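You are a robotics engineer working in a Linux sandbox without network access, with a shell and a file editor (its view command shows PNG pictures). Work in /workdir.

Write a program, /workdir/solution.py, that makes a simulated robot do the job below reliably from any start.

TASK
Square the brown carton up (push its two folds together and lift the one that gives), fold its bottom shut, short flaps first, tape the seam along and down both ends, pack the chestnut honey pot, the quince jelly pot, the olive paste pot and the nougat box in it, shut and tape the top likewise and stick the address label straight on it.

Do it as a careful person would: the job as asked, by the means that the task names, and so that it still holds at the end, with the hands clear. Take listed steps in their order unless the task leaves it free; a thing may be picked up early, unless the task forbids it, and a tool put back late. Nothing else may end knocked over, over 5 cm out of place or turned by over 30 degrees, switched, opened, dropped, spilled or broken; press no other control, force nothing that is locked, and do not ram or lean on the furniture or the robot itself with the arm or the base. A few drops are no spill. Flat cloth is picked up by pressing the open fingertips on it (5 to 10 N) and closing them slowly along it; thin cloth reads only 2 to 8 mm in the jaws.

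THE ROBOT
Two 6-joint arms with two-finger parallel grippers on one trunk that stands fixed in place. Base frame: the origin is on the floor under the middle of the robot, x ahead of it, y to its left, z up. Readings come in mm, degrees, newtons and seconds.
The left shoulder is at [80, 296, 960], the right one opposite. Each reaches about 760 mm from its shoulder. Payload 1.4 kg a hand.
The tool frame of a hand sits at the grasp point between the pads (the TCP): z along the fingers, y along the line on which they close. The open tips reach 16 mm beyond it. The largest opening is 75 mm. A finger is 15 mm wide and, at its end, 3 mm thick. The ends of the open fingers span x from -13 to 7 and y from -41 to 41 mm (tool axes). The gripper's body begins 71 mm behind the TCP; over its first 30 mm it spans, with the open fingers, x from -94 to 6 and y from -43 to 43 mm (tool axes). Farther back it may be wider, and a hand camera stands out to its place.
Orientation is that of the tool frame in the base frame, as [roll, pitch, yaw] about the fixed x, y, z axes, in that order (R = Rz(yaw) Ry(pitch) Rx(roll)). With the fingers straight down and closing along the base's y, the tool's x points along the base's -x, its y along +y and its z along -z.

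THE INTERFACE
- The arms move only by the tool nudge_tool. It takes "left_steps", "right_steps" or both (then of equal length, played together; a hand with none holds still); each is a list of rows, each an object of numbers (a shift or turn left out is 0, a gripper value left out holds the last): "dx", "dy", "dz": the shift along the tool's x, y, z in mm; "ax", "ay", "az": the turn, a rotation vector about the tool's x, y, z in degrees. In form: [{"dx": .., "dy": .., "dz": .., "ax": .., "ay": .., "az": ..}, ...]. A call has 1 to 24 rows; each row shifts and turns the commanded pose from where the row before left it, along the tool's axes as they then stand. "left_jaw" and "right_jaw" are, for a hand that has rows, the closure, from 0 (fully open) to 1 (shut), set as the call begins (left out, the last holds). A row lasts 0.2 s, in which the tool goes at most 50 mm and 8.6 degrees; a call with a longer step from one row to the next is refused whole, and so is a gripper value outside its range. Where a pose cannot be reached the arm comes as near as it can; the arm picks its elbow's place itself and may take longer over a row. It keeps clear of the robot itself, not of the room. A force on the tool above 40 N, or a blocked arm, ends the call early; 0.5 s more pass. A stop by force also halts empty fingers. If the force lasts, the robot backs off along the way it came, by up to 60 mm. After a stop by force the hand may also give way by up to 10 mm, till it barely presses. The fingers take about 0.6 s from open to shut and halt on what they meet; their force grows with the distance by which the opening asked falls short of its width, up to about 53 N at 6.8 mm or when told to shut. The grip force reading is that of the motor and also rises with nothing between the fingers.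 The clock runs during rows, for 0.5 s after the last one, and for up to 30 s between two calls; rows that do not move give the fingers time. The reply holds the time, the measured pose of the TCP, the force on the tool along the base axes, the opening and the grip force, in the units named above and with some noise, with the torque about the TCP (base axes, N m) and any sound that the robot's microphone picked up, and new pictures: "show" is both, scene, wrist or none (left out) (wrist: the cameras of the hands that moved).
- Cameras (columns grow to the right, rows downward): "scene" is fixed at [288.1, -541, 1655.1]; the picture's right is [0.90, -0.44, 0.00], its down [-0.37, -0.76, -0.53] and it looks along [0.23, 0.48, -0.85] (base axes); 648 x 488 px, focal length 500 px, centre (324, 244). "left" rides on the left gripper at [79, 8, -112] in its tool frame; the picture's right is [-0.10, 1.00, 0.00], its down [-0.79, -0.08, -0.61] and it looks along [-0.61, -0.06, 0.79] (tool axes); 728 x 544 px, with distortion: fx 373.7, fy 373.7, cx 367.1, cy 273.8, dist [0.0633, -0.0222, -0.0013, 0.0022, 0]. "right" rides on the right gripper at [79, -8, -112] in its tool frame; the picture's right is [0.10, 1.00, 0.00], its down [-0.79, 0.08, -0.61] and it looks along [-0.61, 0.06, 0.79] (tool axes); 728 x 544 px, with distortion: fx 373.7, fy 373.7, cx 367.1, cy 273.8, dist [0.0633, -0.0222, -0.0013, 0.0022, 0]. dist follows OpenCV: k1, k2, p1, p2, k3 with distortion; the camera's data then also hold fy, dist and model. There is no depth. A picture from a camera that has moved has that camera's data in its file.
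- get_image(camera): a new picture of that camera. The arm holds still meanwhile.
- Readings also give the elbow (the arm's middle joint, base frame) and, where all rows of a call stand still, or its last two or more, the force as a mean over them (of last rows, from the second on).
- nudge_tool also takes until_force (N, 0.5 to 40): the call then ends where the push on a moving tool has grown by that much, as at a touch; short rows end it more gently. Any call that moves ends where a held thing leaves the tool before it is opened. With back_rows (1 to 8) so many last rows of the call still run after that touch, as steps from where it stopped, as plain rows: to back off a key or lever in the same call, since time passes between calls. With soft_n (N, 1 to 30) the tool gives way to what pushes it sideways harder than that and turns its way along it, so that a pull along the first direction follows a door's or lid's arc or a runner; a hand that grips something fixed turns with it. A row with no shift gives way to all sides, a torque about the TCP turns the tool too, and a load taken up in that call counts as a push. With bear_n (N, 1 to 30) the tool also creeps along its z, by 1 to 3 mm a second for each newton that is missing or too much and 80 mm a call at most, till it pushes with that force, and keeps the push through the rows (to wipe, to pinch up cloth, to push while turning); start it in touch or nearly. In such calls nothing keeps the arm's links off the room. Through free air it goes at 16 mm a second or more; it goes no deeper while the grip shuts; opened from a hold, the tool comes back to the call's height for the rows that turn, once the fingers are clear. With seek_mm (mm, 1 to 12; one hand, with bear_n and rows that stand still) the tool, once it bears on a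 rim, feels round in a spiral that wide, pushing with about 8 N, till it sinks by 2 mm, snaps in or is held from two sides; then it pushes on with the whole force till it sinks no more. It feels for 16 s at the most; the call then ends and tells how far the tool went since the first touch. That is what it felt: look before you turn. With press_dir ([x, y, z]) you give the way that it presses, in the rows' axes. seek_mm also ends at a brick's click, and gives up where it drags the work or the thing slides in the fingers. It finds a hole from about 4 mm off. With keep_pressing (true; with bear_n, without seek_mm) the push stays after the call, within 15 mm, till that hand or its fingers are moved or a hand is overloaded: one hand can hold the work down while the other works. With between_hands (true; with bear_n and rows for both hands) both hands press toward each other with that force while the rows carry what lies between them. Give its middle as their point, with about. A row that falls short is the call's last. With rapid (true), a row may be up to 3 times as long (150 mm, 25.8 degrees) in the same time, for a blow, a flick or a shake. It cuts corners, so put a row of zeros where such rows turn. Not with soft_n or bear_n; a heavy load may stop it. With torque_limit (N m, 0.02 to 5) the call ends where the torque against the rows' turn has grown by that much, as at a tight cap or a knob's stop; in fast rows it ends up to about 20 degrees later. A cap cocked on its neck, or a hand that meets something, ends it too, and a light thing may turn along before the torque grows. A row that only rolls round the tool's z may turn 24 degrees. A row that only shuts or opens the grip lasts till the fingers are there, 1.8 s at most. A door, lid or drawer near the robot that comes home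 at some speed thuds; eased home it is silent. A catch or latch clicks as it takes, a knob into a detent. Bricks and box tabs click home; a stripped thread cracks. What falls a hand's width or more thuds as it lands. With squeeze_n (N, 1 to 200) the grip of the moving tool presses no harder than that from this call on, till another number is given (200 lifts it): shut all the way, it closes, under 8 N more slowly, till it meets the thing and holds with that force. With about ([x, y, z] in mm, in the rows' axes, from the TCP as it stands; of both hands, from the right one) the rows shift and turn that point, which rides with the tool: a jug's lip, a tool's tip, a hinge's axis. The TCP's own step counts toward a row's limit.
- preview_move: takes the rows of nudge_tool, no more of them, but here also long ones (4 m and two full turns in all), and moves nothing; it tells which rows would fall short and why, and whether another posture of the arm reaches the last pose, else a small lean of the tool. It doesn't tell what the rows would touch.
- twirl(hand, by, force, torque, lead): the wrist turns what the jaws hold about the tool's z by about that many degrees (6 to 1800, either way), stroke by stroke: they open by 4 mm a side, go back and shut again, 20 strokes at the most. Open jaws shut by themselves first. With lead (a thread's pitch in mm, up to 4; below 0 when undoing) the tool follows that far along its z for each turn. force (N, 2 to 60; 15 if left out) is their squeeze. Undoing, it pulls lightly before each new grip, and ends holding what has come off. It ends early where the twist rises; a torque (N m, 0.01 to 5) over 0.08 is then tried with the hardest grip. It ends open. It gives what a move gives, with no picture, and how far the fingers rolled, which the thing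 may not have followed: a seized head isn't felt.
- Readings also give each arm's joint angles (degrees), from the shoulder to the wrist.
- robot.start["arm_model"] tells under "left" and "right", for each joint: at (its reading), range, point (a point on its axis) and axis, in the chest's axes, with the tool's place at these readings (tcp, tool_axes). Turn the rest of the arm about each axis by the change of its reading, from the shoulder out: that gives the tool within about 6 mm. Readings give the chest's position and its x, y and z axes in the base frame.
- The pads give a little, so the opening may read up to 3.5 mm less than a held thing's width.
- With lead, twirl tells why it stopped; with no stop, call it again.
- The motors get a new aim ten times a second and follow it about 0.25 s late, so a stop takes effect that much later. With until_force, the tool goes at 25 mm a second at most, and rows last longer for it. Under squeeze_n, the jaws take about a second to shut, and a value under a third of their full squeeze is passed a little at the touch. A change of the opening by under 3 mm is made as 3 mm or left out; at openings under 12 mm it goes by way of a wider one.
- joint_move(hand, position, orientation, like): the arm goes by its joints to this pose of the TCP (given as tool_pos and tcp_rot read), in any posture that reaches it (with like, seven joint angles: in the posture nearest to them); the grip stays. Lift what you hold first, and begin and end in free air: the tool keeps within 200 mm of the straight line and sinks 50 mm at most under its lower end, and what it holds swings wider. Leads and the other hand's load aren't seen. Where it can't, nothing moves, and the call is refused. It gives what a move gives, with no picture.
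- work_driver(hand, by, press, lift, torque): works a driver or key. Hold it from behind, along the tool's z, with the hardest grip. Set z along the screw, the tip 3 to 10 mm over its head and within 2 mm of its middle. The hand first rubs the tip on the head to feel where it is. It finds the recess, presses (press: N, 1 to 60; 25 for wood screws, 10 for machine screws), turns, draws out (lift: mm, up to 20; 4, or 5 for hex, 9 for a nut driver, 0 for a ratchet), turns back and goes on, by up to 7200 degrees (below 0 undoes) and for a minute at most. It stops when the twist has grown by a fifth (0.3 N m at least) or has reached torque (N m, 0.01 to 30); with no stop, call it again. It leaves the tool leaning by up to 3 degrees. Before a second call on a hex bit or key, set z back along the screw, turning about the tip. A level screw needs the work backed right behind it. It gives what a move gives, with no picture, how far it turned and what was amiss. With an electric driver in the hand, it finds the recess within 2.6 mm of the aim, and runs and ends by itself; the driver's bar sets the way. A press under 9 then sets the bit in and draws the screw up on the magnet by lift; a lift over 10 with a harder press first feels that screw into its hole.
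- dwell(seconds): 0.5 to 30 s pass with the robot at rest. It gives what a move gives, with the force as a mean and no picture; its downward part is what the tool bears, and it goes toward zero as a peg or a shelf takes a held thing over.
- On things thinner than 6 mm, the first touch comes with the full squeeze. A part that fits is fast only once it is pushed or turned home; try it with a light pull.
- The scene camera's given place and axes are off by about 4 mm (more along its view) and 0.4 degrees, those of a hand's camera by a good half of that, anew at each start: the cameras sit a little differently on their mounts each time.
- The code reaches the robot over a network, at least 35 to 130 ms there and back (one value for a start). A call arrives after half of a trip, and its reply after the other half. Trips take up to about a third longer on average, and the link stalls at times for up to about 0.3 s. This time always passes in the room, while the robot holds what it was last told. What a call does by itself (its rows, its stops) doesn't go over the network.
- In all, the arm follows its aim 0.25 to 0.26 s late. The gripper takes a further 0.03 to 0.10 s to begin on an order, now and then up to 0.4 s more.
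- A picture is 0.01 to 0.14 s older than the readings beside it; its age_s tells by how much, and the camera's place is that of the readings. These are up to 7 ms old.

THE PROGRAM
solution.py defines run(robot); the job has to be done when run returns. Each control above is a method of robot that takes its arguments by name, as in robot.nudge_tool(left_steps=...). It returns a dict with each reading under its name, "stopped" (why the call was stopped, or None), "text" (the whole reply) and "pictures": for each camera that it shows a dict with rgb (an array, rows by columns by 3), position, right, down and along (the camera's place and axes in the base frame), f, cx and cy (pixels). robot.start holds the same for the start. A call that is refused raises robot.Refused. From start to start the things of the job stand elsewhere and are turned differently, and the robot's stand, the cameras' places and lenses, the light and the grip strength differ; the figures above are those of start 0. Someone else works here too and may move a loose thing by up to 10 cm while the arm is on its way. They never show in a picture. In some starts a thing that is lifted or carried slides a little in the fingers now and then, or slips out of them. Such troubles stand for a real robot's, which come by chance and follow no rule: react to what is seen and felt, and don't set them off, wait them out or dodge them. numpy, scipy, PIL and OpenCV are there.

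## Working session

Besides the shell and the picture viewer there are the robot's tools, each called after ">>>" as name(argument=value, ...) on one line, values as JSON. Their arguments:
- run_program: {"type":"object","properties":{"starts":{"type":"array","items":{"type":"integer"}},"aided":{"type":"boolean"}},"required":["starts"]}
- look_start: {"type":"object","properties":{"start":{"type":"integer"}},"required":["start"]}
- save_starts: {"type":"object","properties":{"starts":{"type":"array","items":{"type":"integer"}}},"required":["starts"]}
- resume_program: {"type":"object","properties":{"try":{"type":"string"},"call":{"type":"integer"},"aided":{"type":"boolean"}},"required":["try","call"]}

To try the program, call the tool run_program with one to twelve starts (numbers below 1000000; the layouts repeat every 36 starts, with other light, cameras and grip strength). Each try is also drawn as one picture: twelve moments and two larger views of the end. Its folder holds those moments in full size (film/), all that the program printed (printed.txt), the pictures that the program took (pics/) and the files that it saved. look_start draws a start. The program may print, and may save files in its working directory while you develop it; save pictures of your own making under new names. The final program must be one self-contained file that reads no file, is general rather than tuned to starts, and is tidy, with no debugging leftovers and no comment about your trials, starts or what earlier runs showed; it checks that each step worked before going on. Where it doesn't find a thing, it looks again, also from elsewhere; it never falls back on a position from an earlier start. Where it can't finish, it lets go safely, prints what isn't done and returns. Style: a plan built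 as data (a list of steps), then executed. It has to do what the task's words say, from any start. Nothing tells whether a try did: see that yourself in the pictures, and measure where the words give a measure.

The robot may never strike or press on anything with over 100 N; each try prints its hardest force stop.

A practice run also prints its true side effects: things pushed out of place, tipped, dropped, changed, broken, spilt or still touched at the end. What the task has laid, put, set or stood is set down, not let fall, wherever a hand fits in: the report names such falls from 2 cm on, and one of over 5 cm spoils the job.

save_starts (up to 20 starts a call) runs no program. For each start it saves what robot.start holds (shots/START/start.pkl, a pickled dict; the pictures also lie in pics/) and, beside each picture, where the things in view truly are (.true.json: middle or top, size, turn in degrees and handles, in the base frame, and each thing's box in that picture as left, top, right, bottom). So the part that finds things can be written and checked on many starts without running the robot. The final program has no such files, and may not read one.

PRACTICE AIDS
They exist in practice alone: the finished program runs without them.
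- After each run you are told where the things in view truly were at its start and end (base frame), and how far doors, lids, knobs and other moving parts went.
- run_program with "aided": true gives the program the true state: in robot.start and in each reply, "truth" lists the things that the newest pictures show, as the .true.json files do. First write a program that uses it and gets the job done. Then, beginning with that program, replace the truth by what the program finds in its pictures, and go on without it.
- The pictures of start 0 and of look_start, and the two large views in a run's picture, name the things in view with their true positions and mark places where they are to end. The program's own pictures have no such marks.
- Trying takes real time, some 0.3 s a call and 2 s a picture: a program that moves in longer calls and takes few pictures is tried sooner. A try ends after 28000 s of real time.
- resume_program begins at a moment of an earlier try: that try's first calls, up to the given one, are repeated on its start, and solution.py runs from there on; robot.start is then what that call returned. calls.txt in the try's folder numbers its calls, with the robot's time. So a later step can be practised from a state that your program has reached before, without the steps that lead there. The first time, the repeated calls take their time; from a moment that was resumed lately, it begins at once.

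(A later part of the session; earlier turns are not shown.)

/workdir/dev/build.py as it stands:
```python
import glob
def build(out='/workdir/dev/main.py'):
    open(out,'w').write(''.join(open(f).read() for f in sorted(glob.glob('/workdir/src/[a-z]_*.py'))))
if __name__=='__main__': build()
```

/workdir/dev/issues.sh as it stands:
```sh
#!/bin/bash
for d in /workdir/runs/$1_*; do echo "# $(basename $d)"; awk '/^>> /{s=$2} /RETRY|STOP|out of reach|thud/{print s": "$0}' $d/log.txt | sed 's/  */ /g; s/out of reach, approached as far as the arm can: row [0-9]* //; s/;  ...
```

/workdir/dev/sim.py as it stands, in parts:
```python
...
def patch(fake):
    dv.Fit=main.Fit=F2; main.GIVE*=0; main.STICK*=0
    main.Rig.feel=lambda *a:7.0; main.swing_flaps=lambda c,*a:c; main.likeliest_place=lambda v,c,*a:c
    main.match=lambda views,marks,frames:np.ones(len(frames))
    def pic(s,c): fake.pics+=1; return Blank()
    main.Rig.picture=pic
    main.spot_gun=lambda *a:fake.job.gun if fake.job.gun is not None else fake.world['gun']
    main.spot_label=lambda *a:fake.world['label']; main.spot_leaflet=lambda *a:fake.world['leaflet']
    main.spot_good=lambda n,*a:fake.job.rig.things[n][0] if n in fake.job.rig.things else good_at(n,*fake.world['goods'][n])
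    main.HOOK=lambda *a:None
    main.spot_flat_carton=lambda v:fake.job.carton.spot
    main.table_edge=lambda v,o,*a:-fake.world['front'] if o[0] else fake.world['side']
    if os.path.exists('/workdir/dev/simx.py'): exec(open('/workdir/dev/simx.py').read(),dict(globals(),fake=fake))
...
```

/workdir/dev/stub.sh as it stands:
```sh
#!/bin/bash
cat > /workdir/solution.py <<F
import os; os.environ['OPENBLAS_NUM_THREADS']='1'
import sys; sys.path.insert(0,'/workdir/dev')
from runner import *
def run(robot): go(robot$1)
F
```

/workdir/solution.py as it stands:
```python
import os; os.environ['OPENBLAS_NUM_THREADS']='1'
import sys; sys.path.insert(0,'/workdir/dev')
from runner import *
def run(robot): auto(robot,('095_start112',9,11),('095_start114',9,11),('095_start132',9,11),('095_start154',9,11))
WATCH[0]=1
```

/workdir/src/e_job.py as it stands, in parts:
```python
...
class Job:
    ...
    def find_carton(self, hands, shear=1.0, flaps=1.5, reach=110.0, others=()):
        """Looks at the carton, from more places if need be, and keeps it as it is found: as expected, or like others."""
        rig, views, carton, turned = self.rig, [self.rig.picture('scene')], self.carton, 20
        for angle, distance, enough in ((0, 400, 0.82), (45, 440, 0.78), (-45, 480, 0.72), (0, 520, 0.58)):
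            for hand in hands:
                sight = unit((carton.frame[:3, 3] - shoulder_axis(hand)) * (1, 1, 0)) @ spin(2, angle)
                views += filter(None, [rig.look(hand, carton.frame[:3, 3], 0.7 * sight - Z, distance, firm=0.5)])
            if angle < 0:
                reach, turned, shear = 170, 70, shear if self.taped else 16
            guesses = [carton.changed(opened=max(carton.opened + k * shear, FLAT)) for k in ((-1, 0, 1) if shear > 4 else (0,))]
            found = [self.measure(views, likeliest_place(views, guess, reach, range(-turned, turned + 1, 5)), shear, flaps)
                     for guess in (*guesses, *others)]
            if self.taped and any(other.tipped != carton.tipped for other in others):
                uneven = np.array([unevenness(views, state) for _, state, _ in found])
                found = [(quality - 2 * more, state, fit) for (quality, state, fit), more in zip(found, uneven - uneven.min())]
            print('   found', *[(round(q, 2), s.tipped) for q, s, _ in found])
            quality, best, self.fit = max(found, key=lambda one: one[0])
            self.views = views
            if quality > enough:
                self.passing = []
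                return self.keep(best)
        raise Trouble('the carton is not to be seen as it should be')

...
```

>>> resume_program(try="095_start112", call=455, aided=true)

```text
start 112: the program ran to its end; ended at 917 s after 76 calls; force stops 0; side effects: none; picture: runs/099_start112/film.png
truly, at the start (base frame, mm): brown carton middle [395.0, -130.0, 722.0], turned -90.0 degrees; chestnut honey pot middle [315.0, 32.0, 753.0], turned -118.0 degrees; brown carton inside top [350.0, -130.0, 803.0], turned -90.0 degrees; quince jelly pot middle [565.0, -26.0, 753.0], turned 92.0 degrees; olive paste pot middle [422.0, 35.0, 753.0], turned -28.0 degrees; nougat box middle [525.0, 195.0, 755.0], turned 96.0 degrees; address label middle [510.0, 90.0, 795.0], turned -90.0 degrees; brown carton left bottom flap middle [308.0, -100.0, 728.0], turned to 0.0 degrees (shut 90.0, open 0.0); brown carton front bottom flap middle [304.0, -130.0, 722.0], turned to 0.0 degrees (shut 90.0, open 0.0); brown carton left wall middle [395.0, -100.0, 728.0], turned to 2.0 degrees (shut 90.0, open 0.0); brown carton back bottom flap middle [304.0, -290.0, 731.0], turned to 0.0 degrees (shut 90.0, open 0.0); brown carton left top flap middle [482.0, -100.0, 728.0], turned to 0.0 degrees (shut 90.0, open 0.0); brown carton back wall middle [395.0, -290.0, 731.0], turned to 178.0 degrees (shut 90.0, open 0.0); brown carton right bottom flap middle [307.0, -320.0, 725.0], turned to -0.0 degrees (shut 90.0, open 0.0); brown carton front top flap middle [486.0, -130.0, 722.0], turned to 0.0 degrees (shut 90.0, open 0.0); small sauce bottle middle [390.0, 779.0, 800.0], turned -90.0 degrees
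truly, at the end (base frame, mm): brown carton middle [309.0, -98.0, 772.0], turned 121.0 degrees; chestnut honey pot middle [428.0, 275.0, 753.0], turned 57.0 degrees; quince jelly pot middle [418.0, 385.0, 753.0], turned 118.0 degrees; olive paste pot middle [520.0, 327.0, 753.0], turned -88.0 degrees; nougat box middle [525.0, 195.0, 755.0], turned 96.0 degrees; address label middle [510.0, 91.0, 795.0], turned -90.0 degrees; brown carton right wall middle [320.0, 41.0, 772.0], turned to 89.1 degrees (shut 90.0, open 0.0); brown carton right top flap middle [320.0, 41.0, 860.0], turned to 0.0 degrees (shut 90.0, open 0.0); brown carton right bottom flap middle [342.0, 7.0, 726.0], turned to 89.8 degrees (shut 90.0, open 0.0); brown carton front top flap middle [310.0, -97.0, 864.0], turned to 1.2 degrees (shut 90.0, open 0.0); brown carton back wall middle [448.0, -11.0, 772.0], turned to 90.9 degrees (shut 90.0, open 0.0); brown carton back bottom flap middle [413.0, -32.0, 722.0], turned to 90.1 degrees (shut 90.0, open 0.0); brown carton back top flap middle [447.0, -11.0, 864.0], turned to 1.4 degrees (shut 90.0, open 0.0); brown carton left top flap middle [437.0, -150.0, 860.0], turned to 0.0 degrees (shut 90.0, open 0.0); label feeder middle [536.0, 91.0, 757.0], turned -90.0 degrees; brown carton left bottom flap middle [415.0, -115.0, 726.0], turned to 89.8 degrees (shut 90.0, open 0.0)
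truly, parts that move: brown carton left bottom flap turns from 90 (shut) to 0 (open) degrees: 0 at the start, -0.1 to 98.2 on the way, 89.8 at the end; brown carton front bottom flap turns from 90 (shut) to 0 (open) degrees: 0 at the start, -2.2 to 90.3 on the way, 90.2 at the end; brown carton left wall turns from 90 (shut) to 0 (open) degrees: 2 at the start, 2 to 131.5 on the way, 89.1 at the end; brown carton back bottom flap turns from 90 (shut) to 0 (open) degrees: 0 at the start, -66.2 to 90.3 on the way, 90.1 at the end; brown carton left top flap turns from 90 (shut) to 0 (open) degrees: 0 at the start, 0 to 0 on the way, 0 at the end; brown carton back wall turns from 90 (shut) to 0 (open) degrees: 178 at the start, 48.5 to 178 on the way, 90.9 at the end; brown carton right bottom flap turns from 90 (shut) to 0 (open) degrees: -0 at the start, -17.8 to 98.5 on the way, 89.8 at the end; brown carton front top flap turns from 90 (shut) to 0 (open) degrees: 0 at the start, -0.5 to 2.8 on the way, 1.2 at the end
('095_start112', 9, 11) 826.5 826.6
done 122s cpu4
```

```bash
cd /workdir; sed -e 's/ [bflr][BT]-\?[0-9]*//g' runs/099_start112/log.txt | cut -c1-150 | head -70
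```

```text
>> 10 turn it upright 0s
right [11.8 18.4 41.6] [ 416.1 -280.1  851.3] [ 67.   73.1 -12.9] [  4.5  38.6 -92.1]
left [26.1 20.4 10. ] [297.5 -53.5 856.9] [ 66.  -53.2 -53. ] [ -1.6 -94.1 -33.9]
   [0 [-3. -2. -1.] [ 2. -0. -3.]] #459 C[489,-93,851] y120 t90 lw89
   [1 [-2. -3.  0.] [ 1.  0. -0.]] #461 C[489,-93,851] y120 t90 lw89
   [1 [ 0.  2. -1.] [ 2. -4. -1.]] #463 C[488,-91,852] y120 t90 lw89
   [1 [ 1.  5. -2.] [  5. -10.   0.]] #465 C[484,-94,852] y120 t90 lw89
   [2 [-1.  0.  3.] [ 10. -11.   2.]] #467 C[486,-95,851] y118 t85 lw89
   [3 [1. 2. 1.] [ 4. -9.  1.]] #469 C[477,-90,839] y122 t65 lw89
   [4 [-3. -0.  2.] [ 6. -8.  2.]] #471 C[404,-136,774] y119 t12 lw89
   [5 [-3. -0.  1.] [  2. -10.   0.]] #473 C[394,-139,781] y121 t4 lw89
   [6 [-1. -1.  2.] [  5. -10.  -2.]] #475 C[404,-133,781] y120 t4 lw89
   [7 [-3.  1. -1.] [ 5. -7. -1.]] #477 C[416,-122,782] y120 t3 lw89
   [8 [-3.  1.  3.] [ 0. -9. -1.]] #479 C[432,-113,781] y121 t3 lw89
   [9 [-0.  3. -4.] [ 2. -7. -1.]] #481 C[423,-113,724] y121 t1 lw89
   [-2 [3. 0. 1.] [4. 6. 1.]] #483 C[423,-115,722] y119 t0 lw89
   [-1 [ 1. -1.  0.] [ 6.  7. -1.]] #485 C[423,-115,722] y119 t0 lw89
   found (np.float64(0.93), 0) (np.float64(0.15), 90)
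   #489 v2 fit [ 425.5 -118.  -151.2] o89 B[90 90 90 90] T[1 0 0 0] q0.93/56
right [17.2 15.3 27.4] [ 450.1 -249.1  813. ] [ 51.1  80.  -31.6] [-25.6  38.  -88.9]
left [22.2 17.8 17.5] [334.5 -22.1 817.5] [ 56.8 -50.6 -64.9] [ -9.1 -89.4 -43.9]
   [0 [-3.  2. -4.] [ 1.  0. -1.]] #496 C[423,-115,722] y119 t0 lw89
   [1 [-1. -2. -0.] [ 1. -1. -1.]] #498 C[423,-115,722] y119 t0 lw89
   [1 [ 0.  4. -1.] [ 1. -3. -2.]] #500 C[423,-116,722] y119 t0 lw89
   [1 [-0.  6. -1.] [ 4. -6.  1.]] #502 C[424,-115,722] y120 t0 lw89
   [2 [0. 3. 1.] [ 6. -7.  5.]] #504 C[416,-118,726] y119 t5 lw89
   [3 [-0.  5. -1.] [ 2. -7. -2.]] #506 C[375,-131,747] y121 t27 lw89
   [4 [-3.  1. -1.] [ 4. -8. -2.]] #508 C[299,-157,811] y120 t86 lw89
   [5 [-3.  1.  0.] [ 4. -7.  1.]] #510 C[290,-148,812] y120 t85 lw89
   [6 [-3.  0.  1.] [ 3. -7.  1.]] #512 C[281,-139,816] y121 t87 lw89
   [7 [-1.  0.  2.] [ 3. -8. -3.]] #514 C[275,-129,813] y122 t84 lw89
   [8 [-3.  4. -2.] [ 2. -5.  1.]] #516 C[267,-122,818] y122 t87 lw89
   [9 [-2.  4. -1.] [ 3. -4.  2.]] #518 C[267,-122,797] y122 t87 lw89
   [10 [-1.  5. -0.] [ 3. -4.  1.]] #520 C[310,-97,791] y122 t85 lw89
   [11 [-1.  4. -1.] [ 2. -5.  0.]] #522 C[308,-97,774] y122 t90 lw89
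   [-2 [-4.  2.  3.] [0. 3. 1.]] #524 C[309,-98,772] y121 t90 lw89
   [-1 [ 2. -2.  4.] [ 5.  3. -4.]] #526 C[309,-98,772] y121 t90 lw89
   found (np.float64(0.96), -90) (np.float64(0.16), 0)
   #530 v2 fit [ 382.   -58.9 -148.8] o89 B[90 90 90 90] T[1 0 1 0] q0.96/87
   [end] #531 C[309,-98,772] y121 t90
== 10 call 531 t916.3
```

```bash
cd /workdir; sed -i 's/main.Rig.feel=lambda \*a:7.0;/main.Rig.feel=lambda *a:7.0; main.unevenness=lambda *a:0.0;/' dev/sim.py; sed -i "s/print('   found', \*\[(round(q, 2), s.tipped)/print('   found', *[(round(float(q), 2), s.tipped)/" src/e_job.py; python dev/build.py; cd dev; OMP_NUM_THREADS=1 OPENBLAS_NUM_THREADS=1 timeout 570 python sim.py 0 1 2 3 4 5 6 7 8 9 10 11 | cut -c1-220
```

```text
0 ok [670c 4752r 88p 40s aside1 b[ 420 -120] p[405 -30]]
1 ok [696c 4899r 92p 58s aside2 b[ 420 -120] p[380 -55]]
2 ok [737c 5157r 96p 45s aside3 b[ 420 -120] p[375 -55]]
3 ok [670c 4726r 88p 44s aside0 b[ 420 -120] p[380 -55]]
4 ok [715c 5009r 94p 38s aside3 b[ 420 -120] p[380 -55]]
5 ok [666c 4728r 88p 33s aside1 b[ 420 -120] p[380 -55]]
6 ok [723c 5039r 94p 36s aside2 b[ 400 -115] p[380 -55]]
7 ok [734c 5163r 96p 42s aside3 b[ 420 -120] p[405 -30]]
8 ok [668c 4778r 88p 32s aside1 b[ 420 -120] p[380 -55]]
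9 ok |19:right [ 395. -169. 924.] |22:left [529. -38. 796.] |22:left [531. -45. 796.] |22:left [536. -49. 798.] [793c 5715r 116p 87s aside3 b[ 420 -120] p[380 -55]]
10 ok [700c 4947r 92p 40s aside2 b[ 400 -120] p[370 -50]]
11 ok [668c 4795r 88p 40s aside1 b[ 420 -120] p[380 -55]]
```

```bash
cd /workdir; cat src/i_tape.py src/k_run.py
```

```text
    # ---- the tape

    def find_gun(self):
        rig, views = self.rig, [self.rig.picture('scene')]
        for y in (-520, -400, -640, -250):
            gun = spot_gun(views) if self.gun is None else self.gun
            target = vec(450, y, TABLE) if gun is None else place(gun, (-140, 45, 0))
            views += filter(None, [rig.look(RIGHT, target, vec(0.3, (y + 520) / 400, -1), 330)])
            self.gun = spot_gun(views)
            if self.gun is not None and len(views) > 1:
                rig.things['gun'], self.views = gun_boxes(self.gun), views
                return
        raise Trouble('the tape gun is not to be seen')

    def turn_gun(self, goal):
        """Takes the gun by its handle and slides it over the table till it lies at the goal."""
        rig, random, count = self.rig, self.rig.random, 2000
        lean, along = random.uniform(-35, 35, count), random.uniform(-270, -195, count)
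        grips = gun_grasp(lean, random.choice([0, 180], count), along)
        ways = np.array([self.gun, self.gun, *between(self.gun, goal, 30, 12), goal]) @ grips[:, None]
        ways[:, [0, -1]] = ways[:, [0, -1]] @ pose(-55 * Z)
        way = ways[rig.choose(RIGHT, ways, 0.5 * np.abs(lean) + 0.3 * np.abs(along + 215), ['gun'], 55, [])]
        if not 17 < self.grasp(RIGHT, way[0], way[1], 55, 30) < 26:
            raise Trouble('the gun\'s handle is not in the fingers')
        rig.move({RIGHT: way[2:-1]}, twist=4)
        rig.settle({RIGHT: way[-2]})
        self.gun, rig.things['gun'] = goal, gun_boxes(goal)
        self.let_go(RIGHT, 55)

    def return_gun(self):
        """Lays the gun as it lay before it was used."""
        for _ in range(3):
            self.find_gun()
            off = change_between(self.gun @ GUN_MIDDLE, self.gun_home @ GUN_MIDDLE)
            if norm(off[:3]) < 20 and norm(off[3:]) < 10:
                return
            self.turn_gun(self.gun_home)
        raise Trouble('the gun is not back in its place')

    def take_gun(self):
        """Takes the gun with the hand's camera toward the roller; turns it first if the wrist can't get round."""
        rig = self.rig
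        for _ in range(3):
            self.find_gun()
            self.gun_home = self.gun if self.gun_home is None else self.gun_home
            if rig[RIGHT].reach(self.gun @ GUN_HOLD)[1] > 8:
                break
            moves, far = table_moves(place(self.gun, (-215, 32, 0)), 120, 30, range(0, 91, 5))
            goals = moves @ self.gun
            outlines = GUN_OUTLINE @ np.swapaxes(goals[:, :3, :3], 1, 2) + goals[:, None, :3, 3]
            gap = np.min([apart(outlines, corners) for corners in self.screens('gun')], 0)
            cost = (0.3 * far + 10 * np.maximum(16 - rig[RIGHT].reach(goals @ GUN_HOLD)[1], 0) + np.maximum(70 - gap, 0)
                    + np.maximum(self.front + 10 - outlines[..., 0].min(1), 0))
            print('turn', change_between(self.gun @ GUN_MIDDLE, goals[cost.argmin()] @ GUN_MIDDLE), gap[cost.argmin()].round())
            self.turn_gun(goals[cost.argmin()])
        if not 17 < self.grasp(RIGHT, self.gun @ GUN_HOLD @ pose(-50 * Z), self.gun @ GUN_HOLD, 55, 200) < 26:
            raise Trouble('the gun\'s handle is not in the fingers')
        rig[RIGHT].carry('gun', gun_balls(GUN_IN_HAND))
        rig.shift(RIGHT, 60 * Z, step=10)

    def hold_shut(self, shut):
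        """The left hand's open fingers press both long flaps down, near the seam's left end."""
        rig, seam, count = self.rig, seam_of(shut), 600
        slant, flip = rig.random.uniform(10, 55, (count, 1, 1)), rig.random.choice([-1, 1], (count, 1, 1))
        rotation = axes(-Z * cos(slant) - seam[:3, 0] * sin(slant), y=seam[:3, 1] * flip)
        ways = touching(place(seam, [(199, 0, height) for height in (85, 40, 0)]), Z, rotation)
        way = self.pick(LEFT, [self.carton, shut, shut], (ways, np.abs(slant.ravel() - 35)), 60)
        rig.travel(LEFT, way[0], jaws={LEFT: 75}, margin=15)
        rig.guide(LEFT, TIP)
        rig.glide({LEFT: way[0]})
        rig.glide({LEFT: way[1]}, step=7)
        rig.glide({LEFT: way[2]}, {LEFT: -6 * Z}, jaws={LEFT: 44}, squeeze_n=30)
        if rig[LEFT].force[2] < 20:
            rig.glide({LEFT: way[2]}, {LEFT: -9 * Z})
        self.keep(shut)

    def holding(self, row, by=0.0):
        """The right hand's frame for a row of the stroke, shifted along the seam."""
        seam = seam_of(self.carton)
        return gun_at(place(seam, (row[0] + by, 0, row[1])), seam[:3, 0], float(row[2])) @ GUN_HOLD

    def roll(self, rows, by=0.0):
        along = seam_of(self.carton)[:3, 0]
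        for row in rows:
            missed = self.rig.glide({RIGHT: self.holding(row, by)}, {RIGHT: row[3] * along - row[4] * Z})[RIGHT]
            HOOK(self, row, missed)
            if abs(missed[:3] @ along) > 28:
                raise Trouble('the gun is held up')

    def roll_till(self, sound, rows, by, times):
        """Goes through rows till a sound has been heard more than so many times. Tells the last row."""
        for row in rows:
            self.roll([row], by)
            if self.rig.heard.count(sound) > times:
                break
        return row

    def roll_up_to_wall(self, rows):
        """Goes through rows and on till the roller bears on the end wall. Tells how far along the seam it went on."""
        self.roll(rows[:-1])
        return rows[-1][3] * self.rig.feel(RIGHT, self.holding(rows[-1]), rows[-1][3] * seam_of(self.carton)[:3, 0])

    def beside_seam(self, end, need):
        """How the left fingertips come to hold the carton down where the gun can pass them; and the shut carton."""
        rig, count, shut = self.rig, 5000, self.carton.folded(end, dict.fromkeys(range(4), 90))
        rotation, lean = self.leaning(count, 0.6, vec(0.1, -0.4, -1))
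        spots = place(seam_of(shut), rig.random.uniform((150, -70, 0), (200, -45, 0), (count, 3)))
        ways = np.stack([touching(spots + height * Z, Z, rotation) for height in (34, 0, 0, 0)], 1)
        passing = np.array([*map(self.holding, STROKE['round the edge'][:2] + STROKE['tilt back'][:1] + STROKE['cut'][:1])])
        with rig.keeping_free([box for frame in passing for box in gun_boxes(frame @ GUN_IN_HAND)]):
            return ways[rig.choose(LEFT, ways, 0.2 * lean, ['carton'], 0, shut.boxes(), 25, need,
                                   other=rig.joints(RIGHT, passing))], shut

    def tape(self, holding_way):
        """Rolls the tape up the right end, along the seam and down the left end, and cuts it there.

        Tells whether it has stayed in one piece till then.
        """
        rig = self.rig
        rig.travel(RIGHT, self.holding(STROKE['to the end'][0]), step=25, twist=6)
        rig.guide(RIGHT, GUN_IN_HAND[:3, 3])
        rig.heard.clear()
        wall = self.roll_up_to_wall(STROKE['to the end'])
        self.roll_till('rip', STROKE['make it take'], wall, 0)
        self.roll(STROKE['up'], wall)
        if 'rip' not in rig.heard:
            self.roll([(-70, 14, -30, 0, 0)])
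            self.lift_off(LEFT, 85)
            raise Trouble('the tape does not take')
        self.roll(STROKE['onto the top'], wall)
        self.roll(STROKE['along'])
        self.lift_off(LEFT)
        rig.park(LEFT)
        self.roll(STROKE['on'])
        rig.travel(LEFT, holding_way[0], jaws={LEFT: 0}, margin=15)
        self.press(LEFT, holding_way[:2], 12)
        wall = self.roll_up_to_wall(STROKE['round the edge'])
        self.roll(STROKE['down'], wall)
        torn = rig.heard.count('snap')
        self.roll(STROKE['tilt back'], wall)
        lean = self.roll_till('snap', STROKE['cut'], wall, torn)[2]
        self.roll([(258, -40, lean - 3, 0, 0), (275, -36, 35, 0, 0)], wall)
        self.lift_off(LEFT)
        rig.park(LEFT)
        rig.shift(RIGHT, 90 * Z)
        print('rips', rig.heard.count('rip'), torn, rig.heard.count('snap'))
        return not torn

    def put_gun(self):
        rig, frame = self.rig, self.gun @ GUN_HOLD
        rig.travel(RIGHT, shifted(frame, 50 * Z), step=25, twist=6)
        rig.guide(RIGHT, GUN_IN_HAND[:3, 3])
        for height in (25, 8, -2):
            rig.glide({RIGHT: shifted(frame, height * Z)})
        rig[RIGHT].carry()
        rig.move({RIGHT: frame}, jaws={RIGHT: 55}, hold=3)
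        rig.back_off(RIGHT, 70)

    def seal(self, end):
        if end not in self.taped:
            self.bring_to(self.bench)
            try:
                holding_way, shut = self.beside_seam(end, 10)
            except NoRoom:
                self.bring_to(self.bench - (10, 15), 0)
                holding_way, shut = self.beside_seam(end, 2)
            ajar = self.carton
            self.take_gun()
            try:
                self.hold_shut(shut)
                if self.tape(holding_way):
                    self.taped.add(end)
            finally:
                self.rig.things['carton'] += ajar.boxes() * (end not in self.taped)
            self.put_gun()
            self.find_carton([RIGHT], shear=0.3, flaps=3, others=[ajar] * (end not in self.taped))
        if end not in self.taped or not all(map(self.tape_shows, HANDS)):
            self.taped.discard(end)
            raise Trouble('the tape does not run along the seam and down both ends')

    def tape_shows(self, hand):
        """Whether the tape is seen to run down the end wall on a hand's side."""
        rig, frame = self.rig, seam_of(self.carton)
        if hand == LEFT:
            frame = frame @ pose((LENGTH + 2 * CARD) * X, spin(2, 180))
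        leg, moves = [(0, y, z) for z in (-10, -20) for y in (-8, 8)], frame @ pose(np.outer(range(-10, 11, 5), Y))
        for sight in (vec(1, 0, -1), vec(1, .5, -.7), vec(1, -.5, -.7)):
            view = rig.look(hand, frame[:3, 3], frame[:3, :3] @ sight, 260)
            shows = view is not None and match([view], [('tape', leg, 1)], moves).max() > 0.75
            HOOK(self, 'taped', [view], frame)
            print('tape seen', hand, view and match([view], [('tape', leg, 1)], moves).max().round(2))
            if shows:
                break
        rig.park(hand)
        return shows


PLAN = [
    ('find the flat carton', Job.survey),
    ('find the other things', Job.find_the_rest),
    ('lay the carton out', Job.lay_out),
    ('square the carton up', Job.square_up),
    ('stand it on its head', Job.stand_on_head),
    ('push it on till it stays square', Job.set_square),
    ('lean a short bottom flap in', Job.lean_left_flap, BOTTOM),
    ('fold the short bottom flaps down', Job.fold_short_flaps, BOTTOM),
    ('fold the long bottom flaps over them', Job.fold_long_flaps, BOTTOM),
    ('tape its bottom', Job.seal, BOTTOM),
    ('turn it upright', Job.turn_upright),
    ('open its top out', Job.open_out),
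    *[(f'pack the {name}', Job.pack, name) for name in GOODS],
    ('see that all goods are in', Job.check_goods),
    ('raise the short top flaps', Job.raise_short_flaps),
    ('lean a short top flap in', Job.lean_left_flap, TOP),
    ('fold the short top flaps down', Job.fold_short_flaps, TOP),
    ('fold the long top flaps over them', Job.fold_long_flaps, TOP),
    ('tape its top', Job.seal, TOP),
    ('stick the label on', Job.stick_label),
    ('see that the label is on', Job.check_label),
    ('lay the gun back', Job.return_gun),
    ('take the hands clear', Job.clear_hands),
]


def run(robot):
    job = Job(robot)
    for index, (_, step, *arguments) in enumerate(PLAN):
        try:
            job.attempt(step, *arguments)
        except Trouble as trouble:
            print(f'Stopped: {trouble}. Not done:', '; '.join(name for name, *_ in PLAN[index:]))
            return
    print('The carton is packed, taped and labelled.')
```

```bash
cd /workdir; dev/stub.sh
```

```text
(no output)
```

>>> run_program(starts=[117,137,158,169,196,213], aided=true)

```text
start 117: the program ran to its end; ended at 1701 s after 951 calls; force stops 0; side effects: none; picture: runs/100_start117/film.png
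truly, at the start (base frame, mm): brown carton middle [485.0, -195.0, 722.0], turned -83.0 degrees; chestnut honey pot middle [324.0, 11.0, 753.0], turned 106.0 degrees; brown carton inside top [441.0, -201.0, 803.0], turned -83.0 degrees; quince jelly pot middle [305.0, 96.0, 753.0], turned 115.0 degrees; olive paste pot middle [445.0, 73.0, 753.0], turned 173.0 degrees; nougat box middle [329.0, 194.0, 755.0], turned 40.0 degrees; address label middle [621.0, -12.0, 795.0], turned -72.0 degrees; brown carton left bottom flap middle [395.0, -177.0, 728.0], turned to 0.0 degrees (shut 90.0, open 0.0); brown carton front bottom flap middle [395.0, -207.0, 722.0], turned to 0.0 degrees (shut 90.0, open 0.0); brown carton left wall middle [481.0, -166.0, 728.0], turned to 2.0 degrees (shut 90.0, open 0.0); brown carton back bottom flap middle [416.0, -366.0, 731.0], turned to 0.0 degrees (shut 90.0, open 0.0); brown carton right bottom flap middle [423.0, -395.0, 725.0], turned to -0.0 degrees (shut 90.0, open 0.0); brown carton back wall middle [506.0, -354.0, 731.0], turned to 178.0 degrees (shut 90.0, open 0.0); brown carton left top flap middle [568.0, -154.0, 728.0], turned to 0.0 degrees (shut 90.0, open 0.0); brown carton front top flap middle [576.0, -184.0, 722.0], turned to 0.0 degrees (shut 90.0, open 0.0); brown carton back top flap middle [597.0, -342.0, 731.0], turned to 0.0 degrees (shut 90.0, open 0.0)
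truly, at the end (base frame, mm): brown carton middle [333.0, -275.0, 772.0], turned 120.0 degrees; address label middle [371.0, -252.0, 825.0], turned -151.0 degrees; brown carton front top flap middle [368.0, -254.0, 823.0], turned to 90.2 degrees (shut 90.0, open 0.0); brown carton left top flap middle [439.0, -295.0, 819.0], turned to 89.9 degrees (shut 90.0, open 0.0); brown carton right top flap middle [368.0, -172.0, 819.0], turned to 89.9 degrees (shut 90.0, open 0.0); brown carton back top flap middle [439.0, -213.0, 823.0], turned to 90.1 degrees (shut 90.0, open 0.0); brown carton left wall middle [459.0, -330.0, 772.0], turned to 89.9 degrees (shut 90.0, open 0.0); brown carton right wall middle [348.0, -137.0, 772.0], turned to 89.9 degrees (shut 90.0, open 0.0); brown carton back wall middle [474.0, -193.0, 772.0], turned to 90.1 degrees (shut 90.0, open 0.0); red tape gun middle [479.0, -539.0, 749.0], turned 17.0 degrees
truly, parts that move: brown carton left bottom flap turns from 90 (shut) to 0 (open) degrees: 0 at the start, -0.5 to 99.3 on the way, 89.7 at the end; brown carton front bottom flap turns from 90 (shut) to 0 (open) degrees: 0 at the start, -2.5 to 90.3 on the way, 90 at the end; brown carton left wall turns from 90 (shut) to 0 (open) degrees: 2 at the start, 2 to 133 on the way, 89.9 at the end; brown carton back bottom flap turns from 90 (shut) to 0 (open) degrees: 0 at the start, -49.7 to 90.3 on the way, 90 at the end; brown carton right bottom flap turns from 90 (shut) to 0 (open) degrees: -0 at the start, -5.6 to 99.2 on the way, 89.7 at the end; brown carton back wall turns from 90 (shut) to 0 (open) degrees: 178 at the start, 47 to 178 on the way, 90.1 at the end; brown carton left top flap turns from 90 (shut) to 0 (open) degrees: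 0 at the start, -28.1 to 99.2 on the way, 89.9 at the end; brown carton front top flap turns from 90 (shut) to 0 (open) degrees: 0 at the start, -1.2 to 90.3 on the way, 90.2 at the end
done 2193s cpu79

start 137: the program ran to its end; ended at 2083 s after 1150 calls; force stops 1, the hardest at 45 N; side effects: none; picture: runs/100_start137/film.png
truly, at the start (base frame, mm): brown carton middle [441.0, -141.0, 722.0], turned -104.0 degrees; chestnut honey pot middle [441.0, 118.0, 753.0], turned 141.0 degrees; brown carton inside top [398.0, -130.0, 803.0], turned -104.0 degrees; quince jelly pot middle [336.0, 85.0, 753.0], turned 161.0 degrees; olive paste pot middle [440.0, 235.0, 753.0], turned -100.0 degrees; nougat box middle [340.0, 286.0, 755.0], turned -13.0 degrees; address label middle [624.0, 23.0, 795.0], turned -80.0 degrees; brown carton left bottom flap middle [364.0, -91.0, 728.0], turned to 0.0 degrees (shut 90.0, open 0.0); brown carton front bottom flap middle [353.0, -119.0, 722.0], turned to 0.0 degrees (shut 90.0, open 0.0); brown carton left wall middle [449.0, -112.0, 728.0], turned to 2.0 degrees (shut 90.0, open 0.0); brown carton back bottom flap middle [315.0, -274.0, 731.0], turned to 0.0 degrees (shut 90.0, open 0.0); brown carton right bottom flap middle [311.0, -305.0, 725.0], turned to -0.0 degrees (shut 90.0, open 0.0); brown carton back wall middle [404.0, -296.0, 731.0], turned to 178.0 degrees (shut 90.0, open 0.0); brown carton left top flap middle [534.0, -132.0, 728.0], turned to 0.0 degrees (shut 90.0, open 0.0); brown carton right wall middle [396.0, -326.0, 725.0], turned to 2.0 degrees (shut 90.0, open 0.0); brown carton front top flap middle [530.0, -162.0, 722.0], turned to 0.0 degrees (shut 90.0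, open 0.0)
truly, at the end (base frame, mm): brown carton middle [341.0, -267.0, 772.0], turned 120.0 degrees; address label middle [387.0, -239.0, 825.0], turned -149.0 degrees; brown carton front top flap middle [377.0, -247.0, 823.0], turned to 90.2 degrees (shut 90.0, open 0.0); brown carton left top flap middle [447.0, -288.0, 819.0], turned to 89.9 degrees (shut 90.0, open 0.0); brown carton right top flap middle [377.0, -164.0, 819.0], turned to 89.9 degrees (shut 90.0, open 0.0); brown carton left wall middle [468.0, -323.0, 772.0], turned to 89.3 degrees (shut 90.0, open 0.0); brown carton back top flap middle [447.0, -205.0, 823.0], turned to 90.1 degrees (shut 90.0, open 0.0); brown carton back wall middle [482.0, -184.0, 772.0], turned to 90.7 degrees (shut 90.0, open 0.0); red tape gun middle [575.0, -465.0, 747.0], turned 117.0 degrees
truly, parts that move: brown carton left bottom flap turns from 90 (shut) to 0 (open) degrees: 0 at the start, -0.3 to 98.1 on the way, 89.7 at the end; brown carton front bottom flap turns from 90 (shut) to 0 (open) degrees: 0 at the start, -3.2 to 90.3 on the way, 90 at the end; brown carton left wall turns from 90 (shut) to 0 (open) degrees: 2 at the start, 2 to 130 on the way, 89.3 at the end; brown carton back bottom flap turns from 90 (shut) to 0 (open) degrees: 0 at the start, -19.2 to 90.3 on the way, 90 at the end; brown carton right bottom flap turns from 90 (shut) to 0 (open) degrees: -0 at the start, -0.1 to 98.3 on the way, 89.7 at the end; brown carton back wall turns from 90 (shut) to 0 (open) degrees: 178 at the start, 50 to 178 on the way, 90.7 at the end; brown carton left top flap turns from 90 (shut) to 0 (open) degrees: 0 at the start, -28.4 to 97.5 on the way, 89.9 at the end; brown carton right wall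 turns from 90 (shut) to 0 (open) degrees: 2 at the start, 2 to 130 on the way, 89.3 at the end
24 lay the gun back: Trouble('the tape gun is not to be seen') @attempt 2617s cpu90

start 158: the program ran to its end; ended at 1577 s after 870 calls; force stops 0; side effects: none; picture: runs/100_start158/film.png
truly, at the start (base frame, mm): brown carton middle [443.0, -60.0, 722.0], turned -94.0 degrees; chestnut honey pot middle [357.0, 109.0, 753.0], turned 103.0 degrees; brown carton inside top [399.0, -57.0, 803.0], turned -94.0 degrees; quince jelly pot middle [325.0, 215.0, 753.0], turned -20.0 degrees; olive paste pot middle [468.0, 110.0, 753.0], turned 87.0 degrees; nougat box middle [519.0, 302.0, 755.0], turned 145.0 degrees; address label middle [592.0, 172.0, 795.0], turned -98.0 degrees; brown carton left bottom flap middle [358.0, -24.0, 728.0], turned to 0.0 degrees (shut 90.0, open 0.0); brown carton front bottom flap middle [352.0, -54.0, 722.0], turned to 0.0 degrees (shut 90.0, open 0.0); brown carton back bottom flap middle [341.0, -213.0, 731.0], turned to 0.0 degrees (shut 90.0, open 0.0); brown carton left wall middle [446.0, -30.0, 728.0], turned to 2.0 degrees (shut 90.0, open 0.0); brown carton right bottom flap middle [342.0, -244.0, 725.0], turned to -0.0 degrees (shut 90.0, open 0.0); brown carton back wall middle [432.0, -220.0, 731.0], turned to 178.0 degrees (shut 90.0, open 0.0); brown carton right wall middle [430.0, -250.0, 725.0], turned to 2.0 degrees (shut 90.0, open 0.0); label feeder middle [618.0, 169.0, 757.0], turned -98.0 degrees; brown carton left top flap middle [533.0, -37.0, 728.0], turned to 0.0 degrees (shut 90.0, open 0.0)
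truly, at the end (base frame, mm): brown carton middle [354.0, -165.0, 772.0], turned 124.0 degrees; address label middle [392.0, -131.0, 825.0], turned -145.0 degrees; brown carton front top flap middle [387.0, -143.0, 823.0], turned to 90.2 degrees (shut 90.0, open 0.0); brown carton left top flap middle [461.0, -179.0, 819.0], turned to 89.9 degrees (shut 90.0, open 0.0); red tape gun middle [469.0, -449.0, 749.0], turned 19.0 degrees; brown carton left wall middle [483.0, -213.0, 772.0], turned to 89.7 degrees (shut 90.0, open 0.0); brown carton back top flap middle [456.0, -97.0, 823.0], turned to 90.1 degrees (shut 90.0, open 0.0); brown carton front bottom flap middle [387.0, -143.0, 722.0], turned to 90.0 degrees (shut 90.0, open 0.0)
truly, parts that move: brown carton left bottom flap turns from 90 (shut) to 0 (open) degrees: 0 at the start, -1.4 to 98.7 on the way, 89.7 at the end; brown carton front bottom flap turns from 90 (shut) to 0 (open) degrees: 0 at the start, -1.7 to 90.3 on the way, 90 at the end; brown carton back bottom flap turns from 90 (shut) to 0 (open) degrees: 0 at the start, -47.5 to 90.3 on the way, 90 at the end; brown carton left wall turns from 90 (shut) to 0 (open) degrees: 2 at the start, 2 to 133.5 on the way, 89.7 at the end; brown carton right bottom flap turns from 90 (shut) to 0 (open) degrees: -0 at the start, -7.6 to 98.4 on the way, 89.7 at the end; brown carton back wall turns from 90 (shut) to 0 (open) degrees: 178 at the start, 46.5 to 178 on the way, 90.3 at the end; brown carton right wall turns from 90 (shut) to 0 (open) degrees: 2 at the start, 2 to 133.5 on the way, 89.7 at the end; brown carton left top flap turns from 90 (shut) to 0 (open) degrees: 0 at the start, -28.4 to 97.8 on the way, 89.9 at the end
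done 2051s cpu62

start 169: the program ran to its end; ended at 1845 s after 1025 calls; force stops 0; side effects: none; picture: runs/100_start169/film.png
truly, at the start (base frame, mm): brown carton middle [359.0, -144.0, 722.0], turned -79.0 degrees; chestnut honey pot middle [252.0, 53.0, 753.0], turned 41.0 degrees; brown carton inside top [315.0, -153.0, 803.0], turned -79.0 degrees; quince jelly pot middle [253.0, 137.0, 753.0], turned 174.0 degrees; olive paste pot middle [404.0, 35.0, 753.0], turned 62.0 degrees; nougat box middle [412.0, 217.0, 755.0], turned -81.0 degrees; address label middle [513.0, 92.0, 795.0], turned -105.0 degrees; brown carton left bottom flap middle [267.0, -132.0, 728.0], turned to 0.0 degrees (shut 90.0, open 0.0); brown carton front bottom flap middle [269.0, -162.0, 722.0], turned to 0.0 degrees (shut 90.0, open 0.0); brown carton left wall middle [353.0, -114.0, 728.0], turned to 2.0 degrees (shut 90.0, open 0.0); brown carton left top flap middle [438.0, -97.0, 728.0], turned to 0.0 degrees (shut 90.0, open 0.0); brown carton front top flap middle [448.0, -126.0, 722.0], turned to 0.0 degrees (shut 90.0, open 0.0); brown carton back bottom flap middle [301.0, -319.0, 731.0], turned to 0.0 degrees (shut 90.0, open 0.0); brown carton back wall middle [390.0, -301.0, 731.0], turned to 178.0 degrees (shut 90.0, open 0.0); brown carton right bottom flap middle [311.0, -347.0, 725.0], turned to -0.0 degrees (shut 90.0, open 0.0); brown carton right wall middle [396.0, -330.0, 725.0], turned to 2.0 degrees (shut 90.0, open 0.0)
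truly, at the end (base frame, mm): brown carton middle [339.0, -216.0, 772.0], turned 121.0 degrees; address label middle [382.0, -189.0, 825.0], turned -146.0 degrees; brown carton front top flap middle [374.0, -196.0, 823.0], turned to 90.2 degrees (shut 90.0, open 0.0); brown carton left top flap middle [444.0, -234.0, 819.0], turned to 89.9 degrees (shut 90.0, open 0.0); red tape gun middle [430.0, -489.0, 749.0], turned 22.0 degrees; brown carton left wall middle [466.0, -268.0, 772.0], turned to 88.4 degrees (shut 90.0, open 0.0); brown carton back top flap middle [442.0, -150.0, 823.0], turned to 90.1 degrees (shut 90.0, open 0.0); brown carton right top flap middle [372.0, -111.0, 819.0], turned to 89.9 degrees (shut 90.0, open 0.0); brown carton front bottom flap middle [374.0, -196.0, 722.0], turned to 90.0 degrees (shut 90.0, open 0.0); brown carton right wall middle [351.0, -77.0, 772.0], turned to 88.4 degrees (shut 90.0, open 0.0); brown carton back wall middle [477.0, -129.0, 772.0], turned to 91.6 degrees (shut 90.0, open 0.0)
truly, parts that move: brown carton left bottom flap turns from 90 (shut) to 0 (open) degrees: 0 at the start, -0.4 to 99.9 on the way, 89.7 at the end; brown carton front bottom flap turns from 90 (shut) to 0 (open) degrees: 0 at the start, -2.9 to 90.3 on the way, 90 at the end; brown carton left wall turns from 90 (shut) to 0 (open) degrees: 2 at the start, 2 to 132.7 on the way, 88.4 at the end; brown carton left top flap turns from 90 (shut) to 0 (open) degrees: 0 at the start, -29.2 to 97.9 on the way, 89.9 at the end; brown carton front top flap turns from 90 (shut) to 0 (open) degrees: 0 at the start, -0.3 to 90.3 on the way, 90.2 at the end; brown carton back bottom flap turns from 90 (shut) to 0 (open) degrees: 0 at the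 start, -57.5 to 90.3 on the way, 90 at the end; brown carton back wall turns from 90 (shut) to 0 (open) degrees: 178 at the start, 47.3 to 178 on the way, 91.6 at the end; brown carton right bottom flap turns from 90 (shut) to 0 (open) degrees: -0 at the start, -9.4 to 100.2 on the way, 89.7 at the end
done 2372s cpu73

start 196: the program ran to its end; ended at 1604 s after 914 calls; force stops 0; side effects: none; picture: runs/100_start196/film.png
truly, at the start (base frame, mm): brown carton middle [395.0, -80.0, 722.0], turned -90.0 degrees; chestnut honey pot middle [267.0, 96.0, 753.0], turned -60.0 degrees; brown carton inside top [350.0, -80.0, 803.0], turned -90.0 degrees; quince jelly pot middle [233.0, 205.0, 753.0], turned 171.0 degrees; olive paste pot middle [434.0, 72.0, 753.0], turned 92.0 degrees; nougat box middle [309.0, 282.0, 755.0], turned -22.0 degrees; address label middle [510.0, 140.0, 795.0], turned -90.0 degrees; brown carton left bottom flap middle [308.0, -50.0, 728.0], turned to 0.0 degrees (shut 90.0, open 0.0); brown carton front bottom flap middle [304.0, -80.0, 722.0], turned to 0.0 degrees (shut 90.0, open 0.0); brown carton left wall middle [395.0, -50.0, 728.0], turned to 2.0 degrees (shut 90.0, open 0.0); brown carton back bottom flap middle [304.0, -240.0, 731.0], turned to 0.0 degrees (shut 90.0, open 0.0); brown carton back wall middle [395.0, -240.0, 731.0], turned to 178.0 degrees (shut 90.0, open 0.0); brown carton left top flap middle [482.0, -50.0, 728.0], turned to 0.0 degrees (shut 90.0, open 0.0); brown carton right bottom flap middle [307.0, -270.0, 725.0], turned to -0.0 degrees (shut 90.0, open 0.0); label feeder middle [536.0, 140.0, 757.0], turned -90.0 degrees; brown carton front top flap middle [486.0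, -80.0, 722.0], turned to 0.0 degrees (shut 90.0, open 0.0)
truly, at the end (base frame, mm): brown carton middle [357.0, -165.0, 772.0], turned 120.0 degrees; address label middle [457.0, -105.0, 825.0], turned -148.0 degrees; red tape gun middle [419.0, -465.0, 749.0], turned 10.0 degrees; brown carton front top flap middle [392.0, -145.0, 823.0], turned to 90.1 degrees (shut 90.0, open 0.0); brown carton left top flap middle [463.0, -184.0, 819.0], turned to 89.9 degrees (shut 90.0, open 0.0); brown carton left wall middle [484.0, -219.0, 772.0], turned to 88.8 degrees (shut 90.0, open 0.0); brown carton back top flap middle [462.0, -100.0, 823.0], turned to 90.2 degrees (shut 90.0, open 0.0); brown carton front bottom flap middle [392.0, -145.0, 722.0], turned to 90.0 degrees (shut 90.0, open 0.0)
truly, parts that move: brown carton left bottom flap turns from 90 (shut) to 0 (open) degrees: 0 at the start, -0.3 to 99.3 on the way, 89.7 at the end; brown carton front bottom flap turns from 90 (shut) to 0 (open) degrees: 0 at the start, -2.8 to 90.3 on the way, 90 at the end; brown carton left wall turns from 90 (shut) to 0 (open) degrees: 2 at the start, 2 to 131.7 on the way, 88.8 at the end; brown carton back bottom flap turns from 90 (shut) to 0 (open) degrees: 0 at the start, -54.7 to 90.3 on the way, 90 at the end; brown carton back wall turns from 90 (shut) to 0 (open) degrees: 178 at the start, 48.3 to 178 on the way, 91.2 at the end; brown carton left top flap turns from 90 (shut) to 0 (open) degrees: 0 at the start, -28.1 to 97.8 on the way, 89.9 at the end; brown carton right bottom flap turns from 90 (shut) to 0 (open) degrees: -0 at the start, -15.7 to 99.3 on the way, 89.7 at the end; brown carton front top flap turns from 90 (shut) to 0 (open) degrees: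 0 at the start, -0.3 to 90.3 on the way, 90.1 at the end
done 2101s cpu60

start 213: the program ran to its end; ended at 441 s after 256 calls; force stops 0; side effects: none; picture: runs/100_start213/film.png
truly, at the start (base frame, mm): brown carton middle [445.0, -180.0, 722.0], turned -90.0 degrees; chestnut honey pot middle [295.0, -5.0, 753.0], turned -156.0 degrees; brown carton inside top [400.0, -180.0, 803.0], turned -90.0 degrees; quince jelly pot middle [359.0, 137.0, 753.0], turned 119.0 degrees; olive paste pot middle [467.0, -20.0, 753.0], turned 8.0 degrees; nougat box middle [470.0, 124.0, 755.0], turned 159.0 degrees; address label middle [560.0, 40.0, 795.0], turned -90.0 degrees; brown carton left bottom flap middle [358.0, -150.0, 728.0], turned to 0.0 degrees (shut 90.0, open 0.0); brown carton front bottom flap middle [354.0, -180.0, 722.0], turned to 0.0 degrees (shut 90.0, open 0.0); brown carton left wall middle [445.0, -150.0, 728.0], turned to 2.0 degrees (shut 90.0, open 0.0); brown carton back bottom flap middle [354.0, -340.0, 731.0], turned to 0.0 degrees (shut 90.0, open 0.0); brown carton left top flap middle [532.0, -150.0, 728.0], turned to 0.0 degrees (shut 90.0, open 0.0); brown carton right bottom flap middle [357.0, -370.0, 725.0], turned to -0.0 degrees (shut 90.0, open 0.0); brown carton back wall middle [445.0, -340.0, 731.0], turned to 178.0 degrees (shut 90.0, open 0.0); brown carton front top flap middle [536.0, -180.0, 722.0], turned to 0.0 degrees (shut 90.0, open 0.0); label feeder middle [586.0, 40.0, 757.0], turned -90.0 degrees
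truly, at the end (base frame, mm): brown carton middle [497.0, -162.0, 722.0], turned -116.0 degrees; chestnut honey pot middle [431.0, 339.0, 753.0], turned -19.0 degrees; quince jelly pot middle [427.0, 225.0, 753.0], turned 98.0 degrees; olive paste pot middle [509.0, 276.0, 753.0], turned 69.0 degrees; nougat box middle [470.0, 124.0, 755.0], turned 159.0 degrees; address label middle [560.0, 40.0, 795.0], turned -90.0 degrees; brown carton back bottom flap middle [378.0, -197.0, 865.0], turned to -5.2 degrees (shut 90.0, open 0.0); brown carton right bottom flap middle [351.0, -260.0, 791.0], turned to 1.4 degrees (shut 90.0, open 0.0); brown carton back wall middle [460.0, -238.0, 861.0], turned to 122.0 degrees (shut 90.0, open 0.0); brown carton right wall middle [429.0, -300.0, 791.0], turned to 58.0 degrees (shut 90.0, open 0.0); brown carton right top flap middle [507.0, -339.0, 790.0], turned to 0.0 degrees (shut 90.0, open 0.0); brown carton back top flap middle [541.0, -278.0, 861.0], turned to 0.4 degrees (shut 90.0, open 0.0); red tape gun middle [469.0, -566.0, 749.0], turned 10.0 degrees; brown carton front bottom flap middle [416.0, -121.0, 722.0], turned to 0.0 degrees (shut 90.0, open 0.0)
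truly, parts that move: brown carton left bottom flap turns from 90 (shut) to 0 (open) degrees: 0 at the start, -1 to 0 on the way, -1 at the end; brown carton front bottom flap turns from 90 (shut) to 0 (open) degrees: 0 at the start, -3.9 to 1.4 on the way, 0 at the end; brown carton left wall turns from 90 (shut) to 0 (open) degrees: 2 at the start, 2 to 114.4 on the way, 58 at the end; brown carton back bottom flap turns from 90 (shut) to 0 (open) degrees: 0 at the start, -21.1 to 0 on the way, -5.2 at the end; brown carton left top flap turns from 90 (shut) to 0 (open) degrees: 0 at the start, -6.4 to 0 on the way, -0.6 at the end; brown carton right bottom flap turns from 90 (shut) to 0 (open) degrees: -0 at the start, -0.1 to 8.4 on the way, 1.4 at the end; brown carton back wall turns from 90 (shut) to 0 (open) degrees: 178 at the start, 65.6 to 178 on the way, 122 at the end; brown carton front top flap turns from 90 (shut) to 0 (open) degrees: 0 at the start, 0 to 7.1 on the way, 1.3 at the end
4 stand it on its head: Trouble('the right hand has no room at [ 296. -195.  868.]') @attempt 441s cpu27
```

```bash
cd /workdir; dev/issues.sh 100 | cut -c1-170 | head -70
```

```text
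# 100_start117
# 100_start137
10: STOP#452 stopped in row 13 (right hand): the force on the tool passed its limit at 45 N (the readings are from after th
10: RETRY stopped in row 13 (right hand): the force on the tool passed its limit at 45 N (the readings are from after the stop)
15: STOP#610 stopped in row 6 (left hand): the held thing left the tool
15: RETRY stopped in row 6 (left hand): the held thing left the tool
15: STOP#640 stopped in row 6 (left hand): the held thing left the tool
15: RETRY stopped in row 6 (left hand): the held thing left the tool
21: RETRY the tape does not run along the seam and down both ends
21: STOP#989 stopped in row 20 (right hand): the held thing left the tool
21: #989 heard: thud
21: RETRY stopped in row 20 (right hand): the held thing left the tool
24: RETRY the tape gun is not to be seen
24: RETRY the tape gun is not to be seen
# 100_start158
# 100_start169
21: RETRY the tape does not take
21: RETRY the tape does not take
# 100_start196
9: #410 right hand (row 8:  the other arm; short by 4.0 mm and 1.0 degrees)
9: #413 right hand (row 3:  the other arm; short by 3.0 mm and 3.0 degrees)
# 100_start213
2: STOP#67 stopped in row 6 (left hand): the held thing left the tool
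2: RETRY stopped in row 6 (left hand): the held thing left the tool
3: #168 left hand (row 1:  the other arm; short by 5.0 mm and 1.0 degrees)
4: RETRY the flap is not in the fingers
4: RETRY the right hand has no room at [ 337. -115. 873.]
4: RETRY the right hand has no room at [367. -76. 871.]
```

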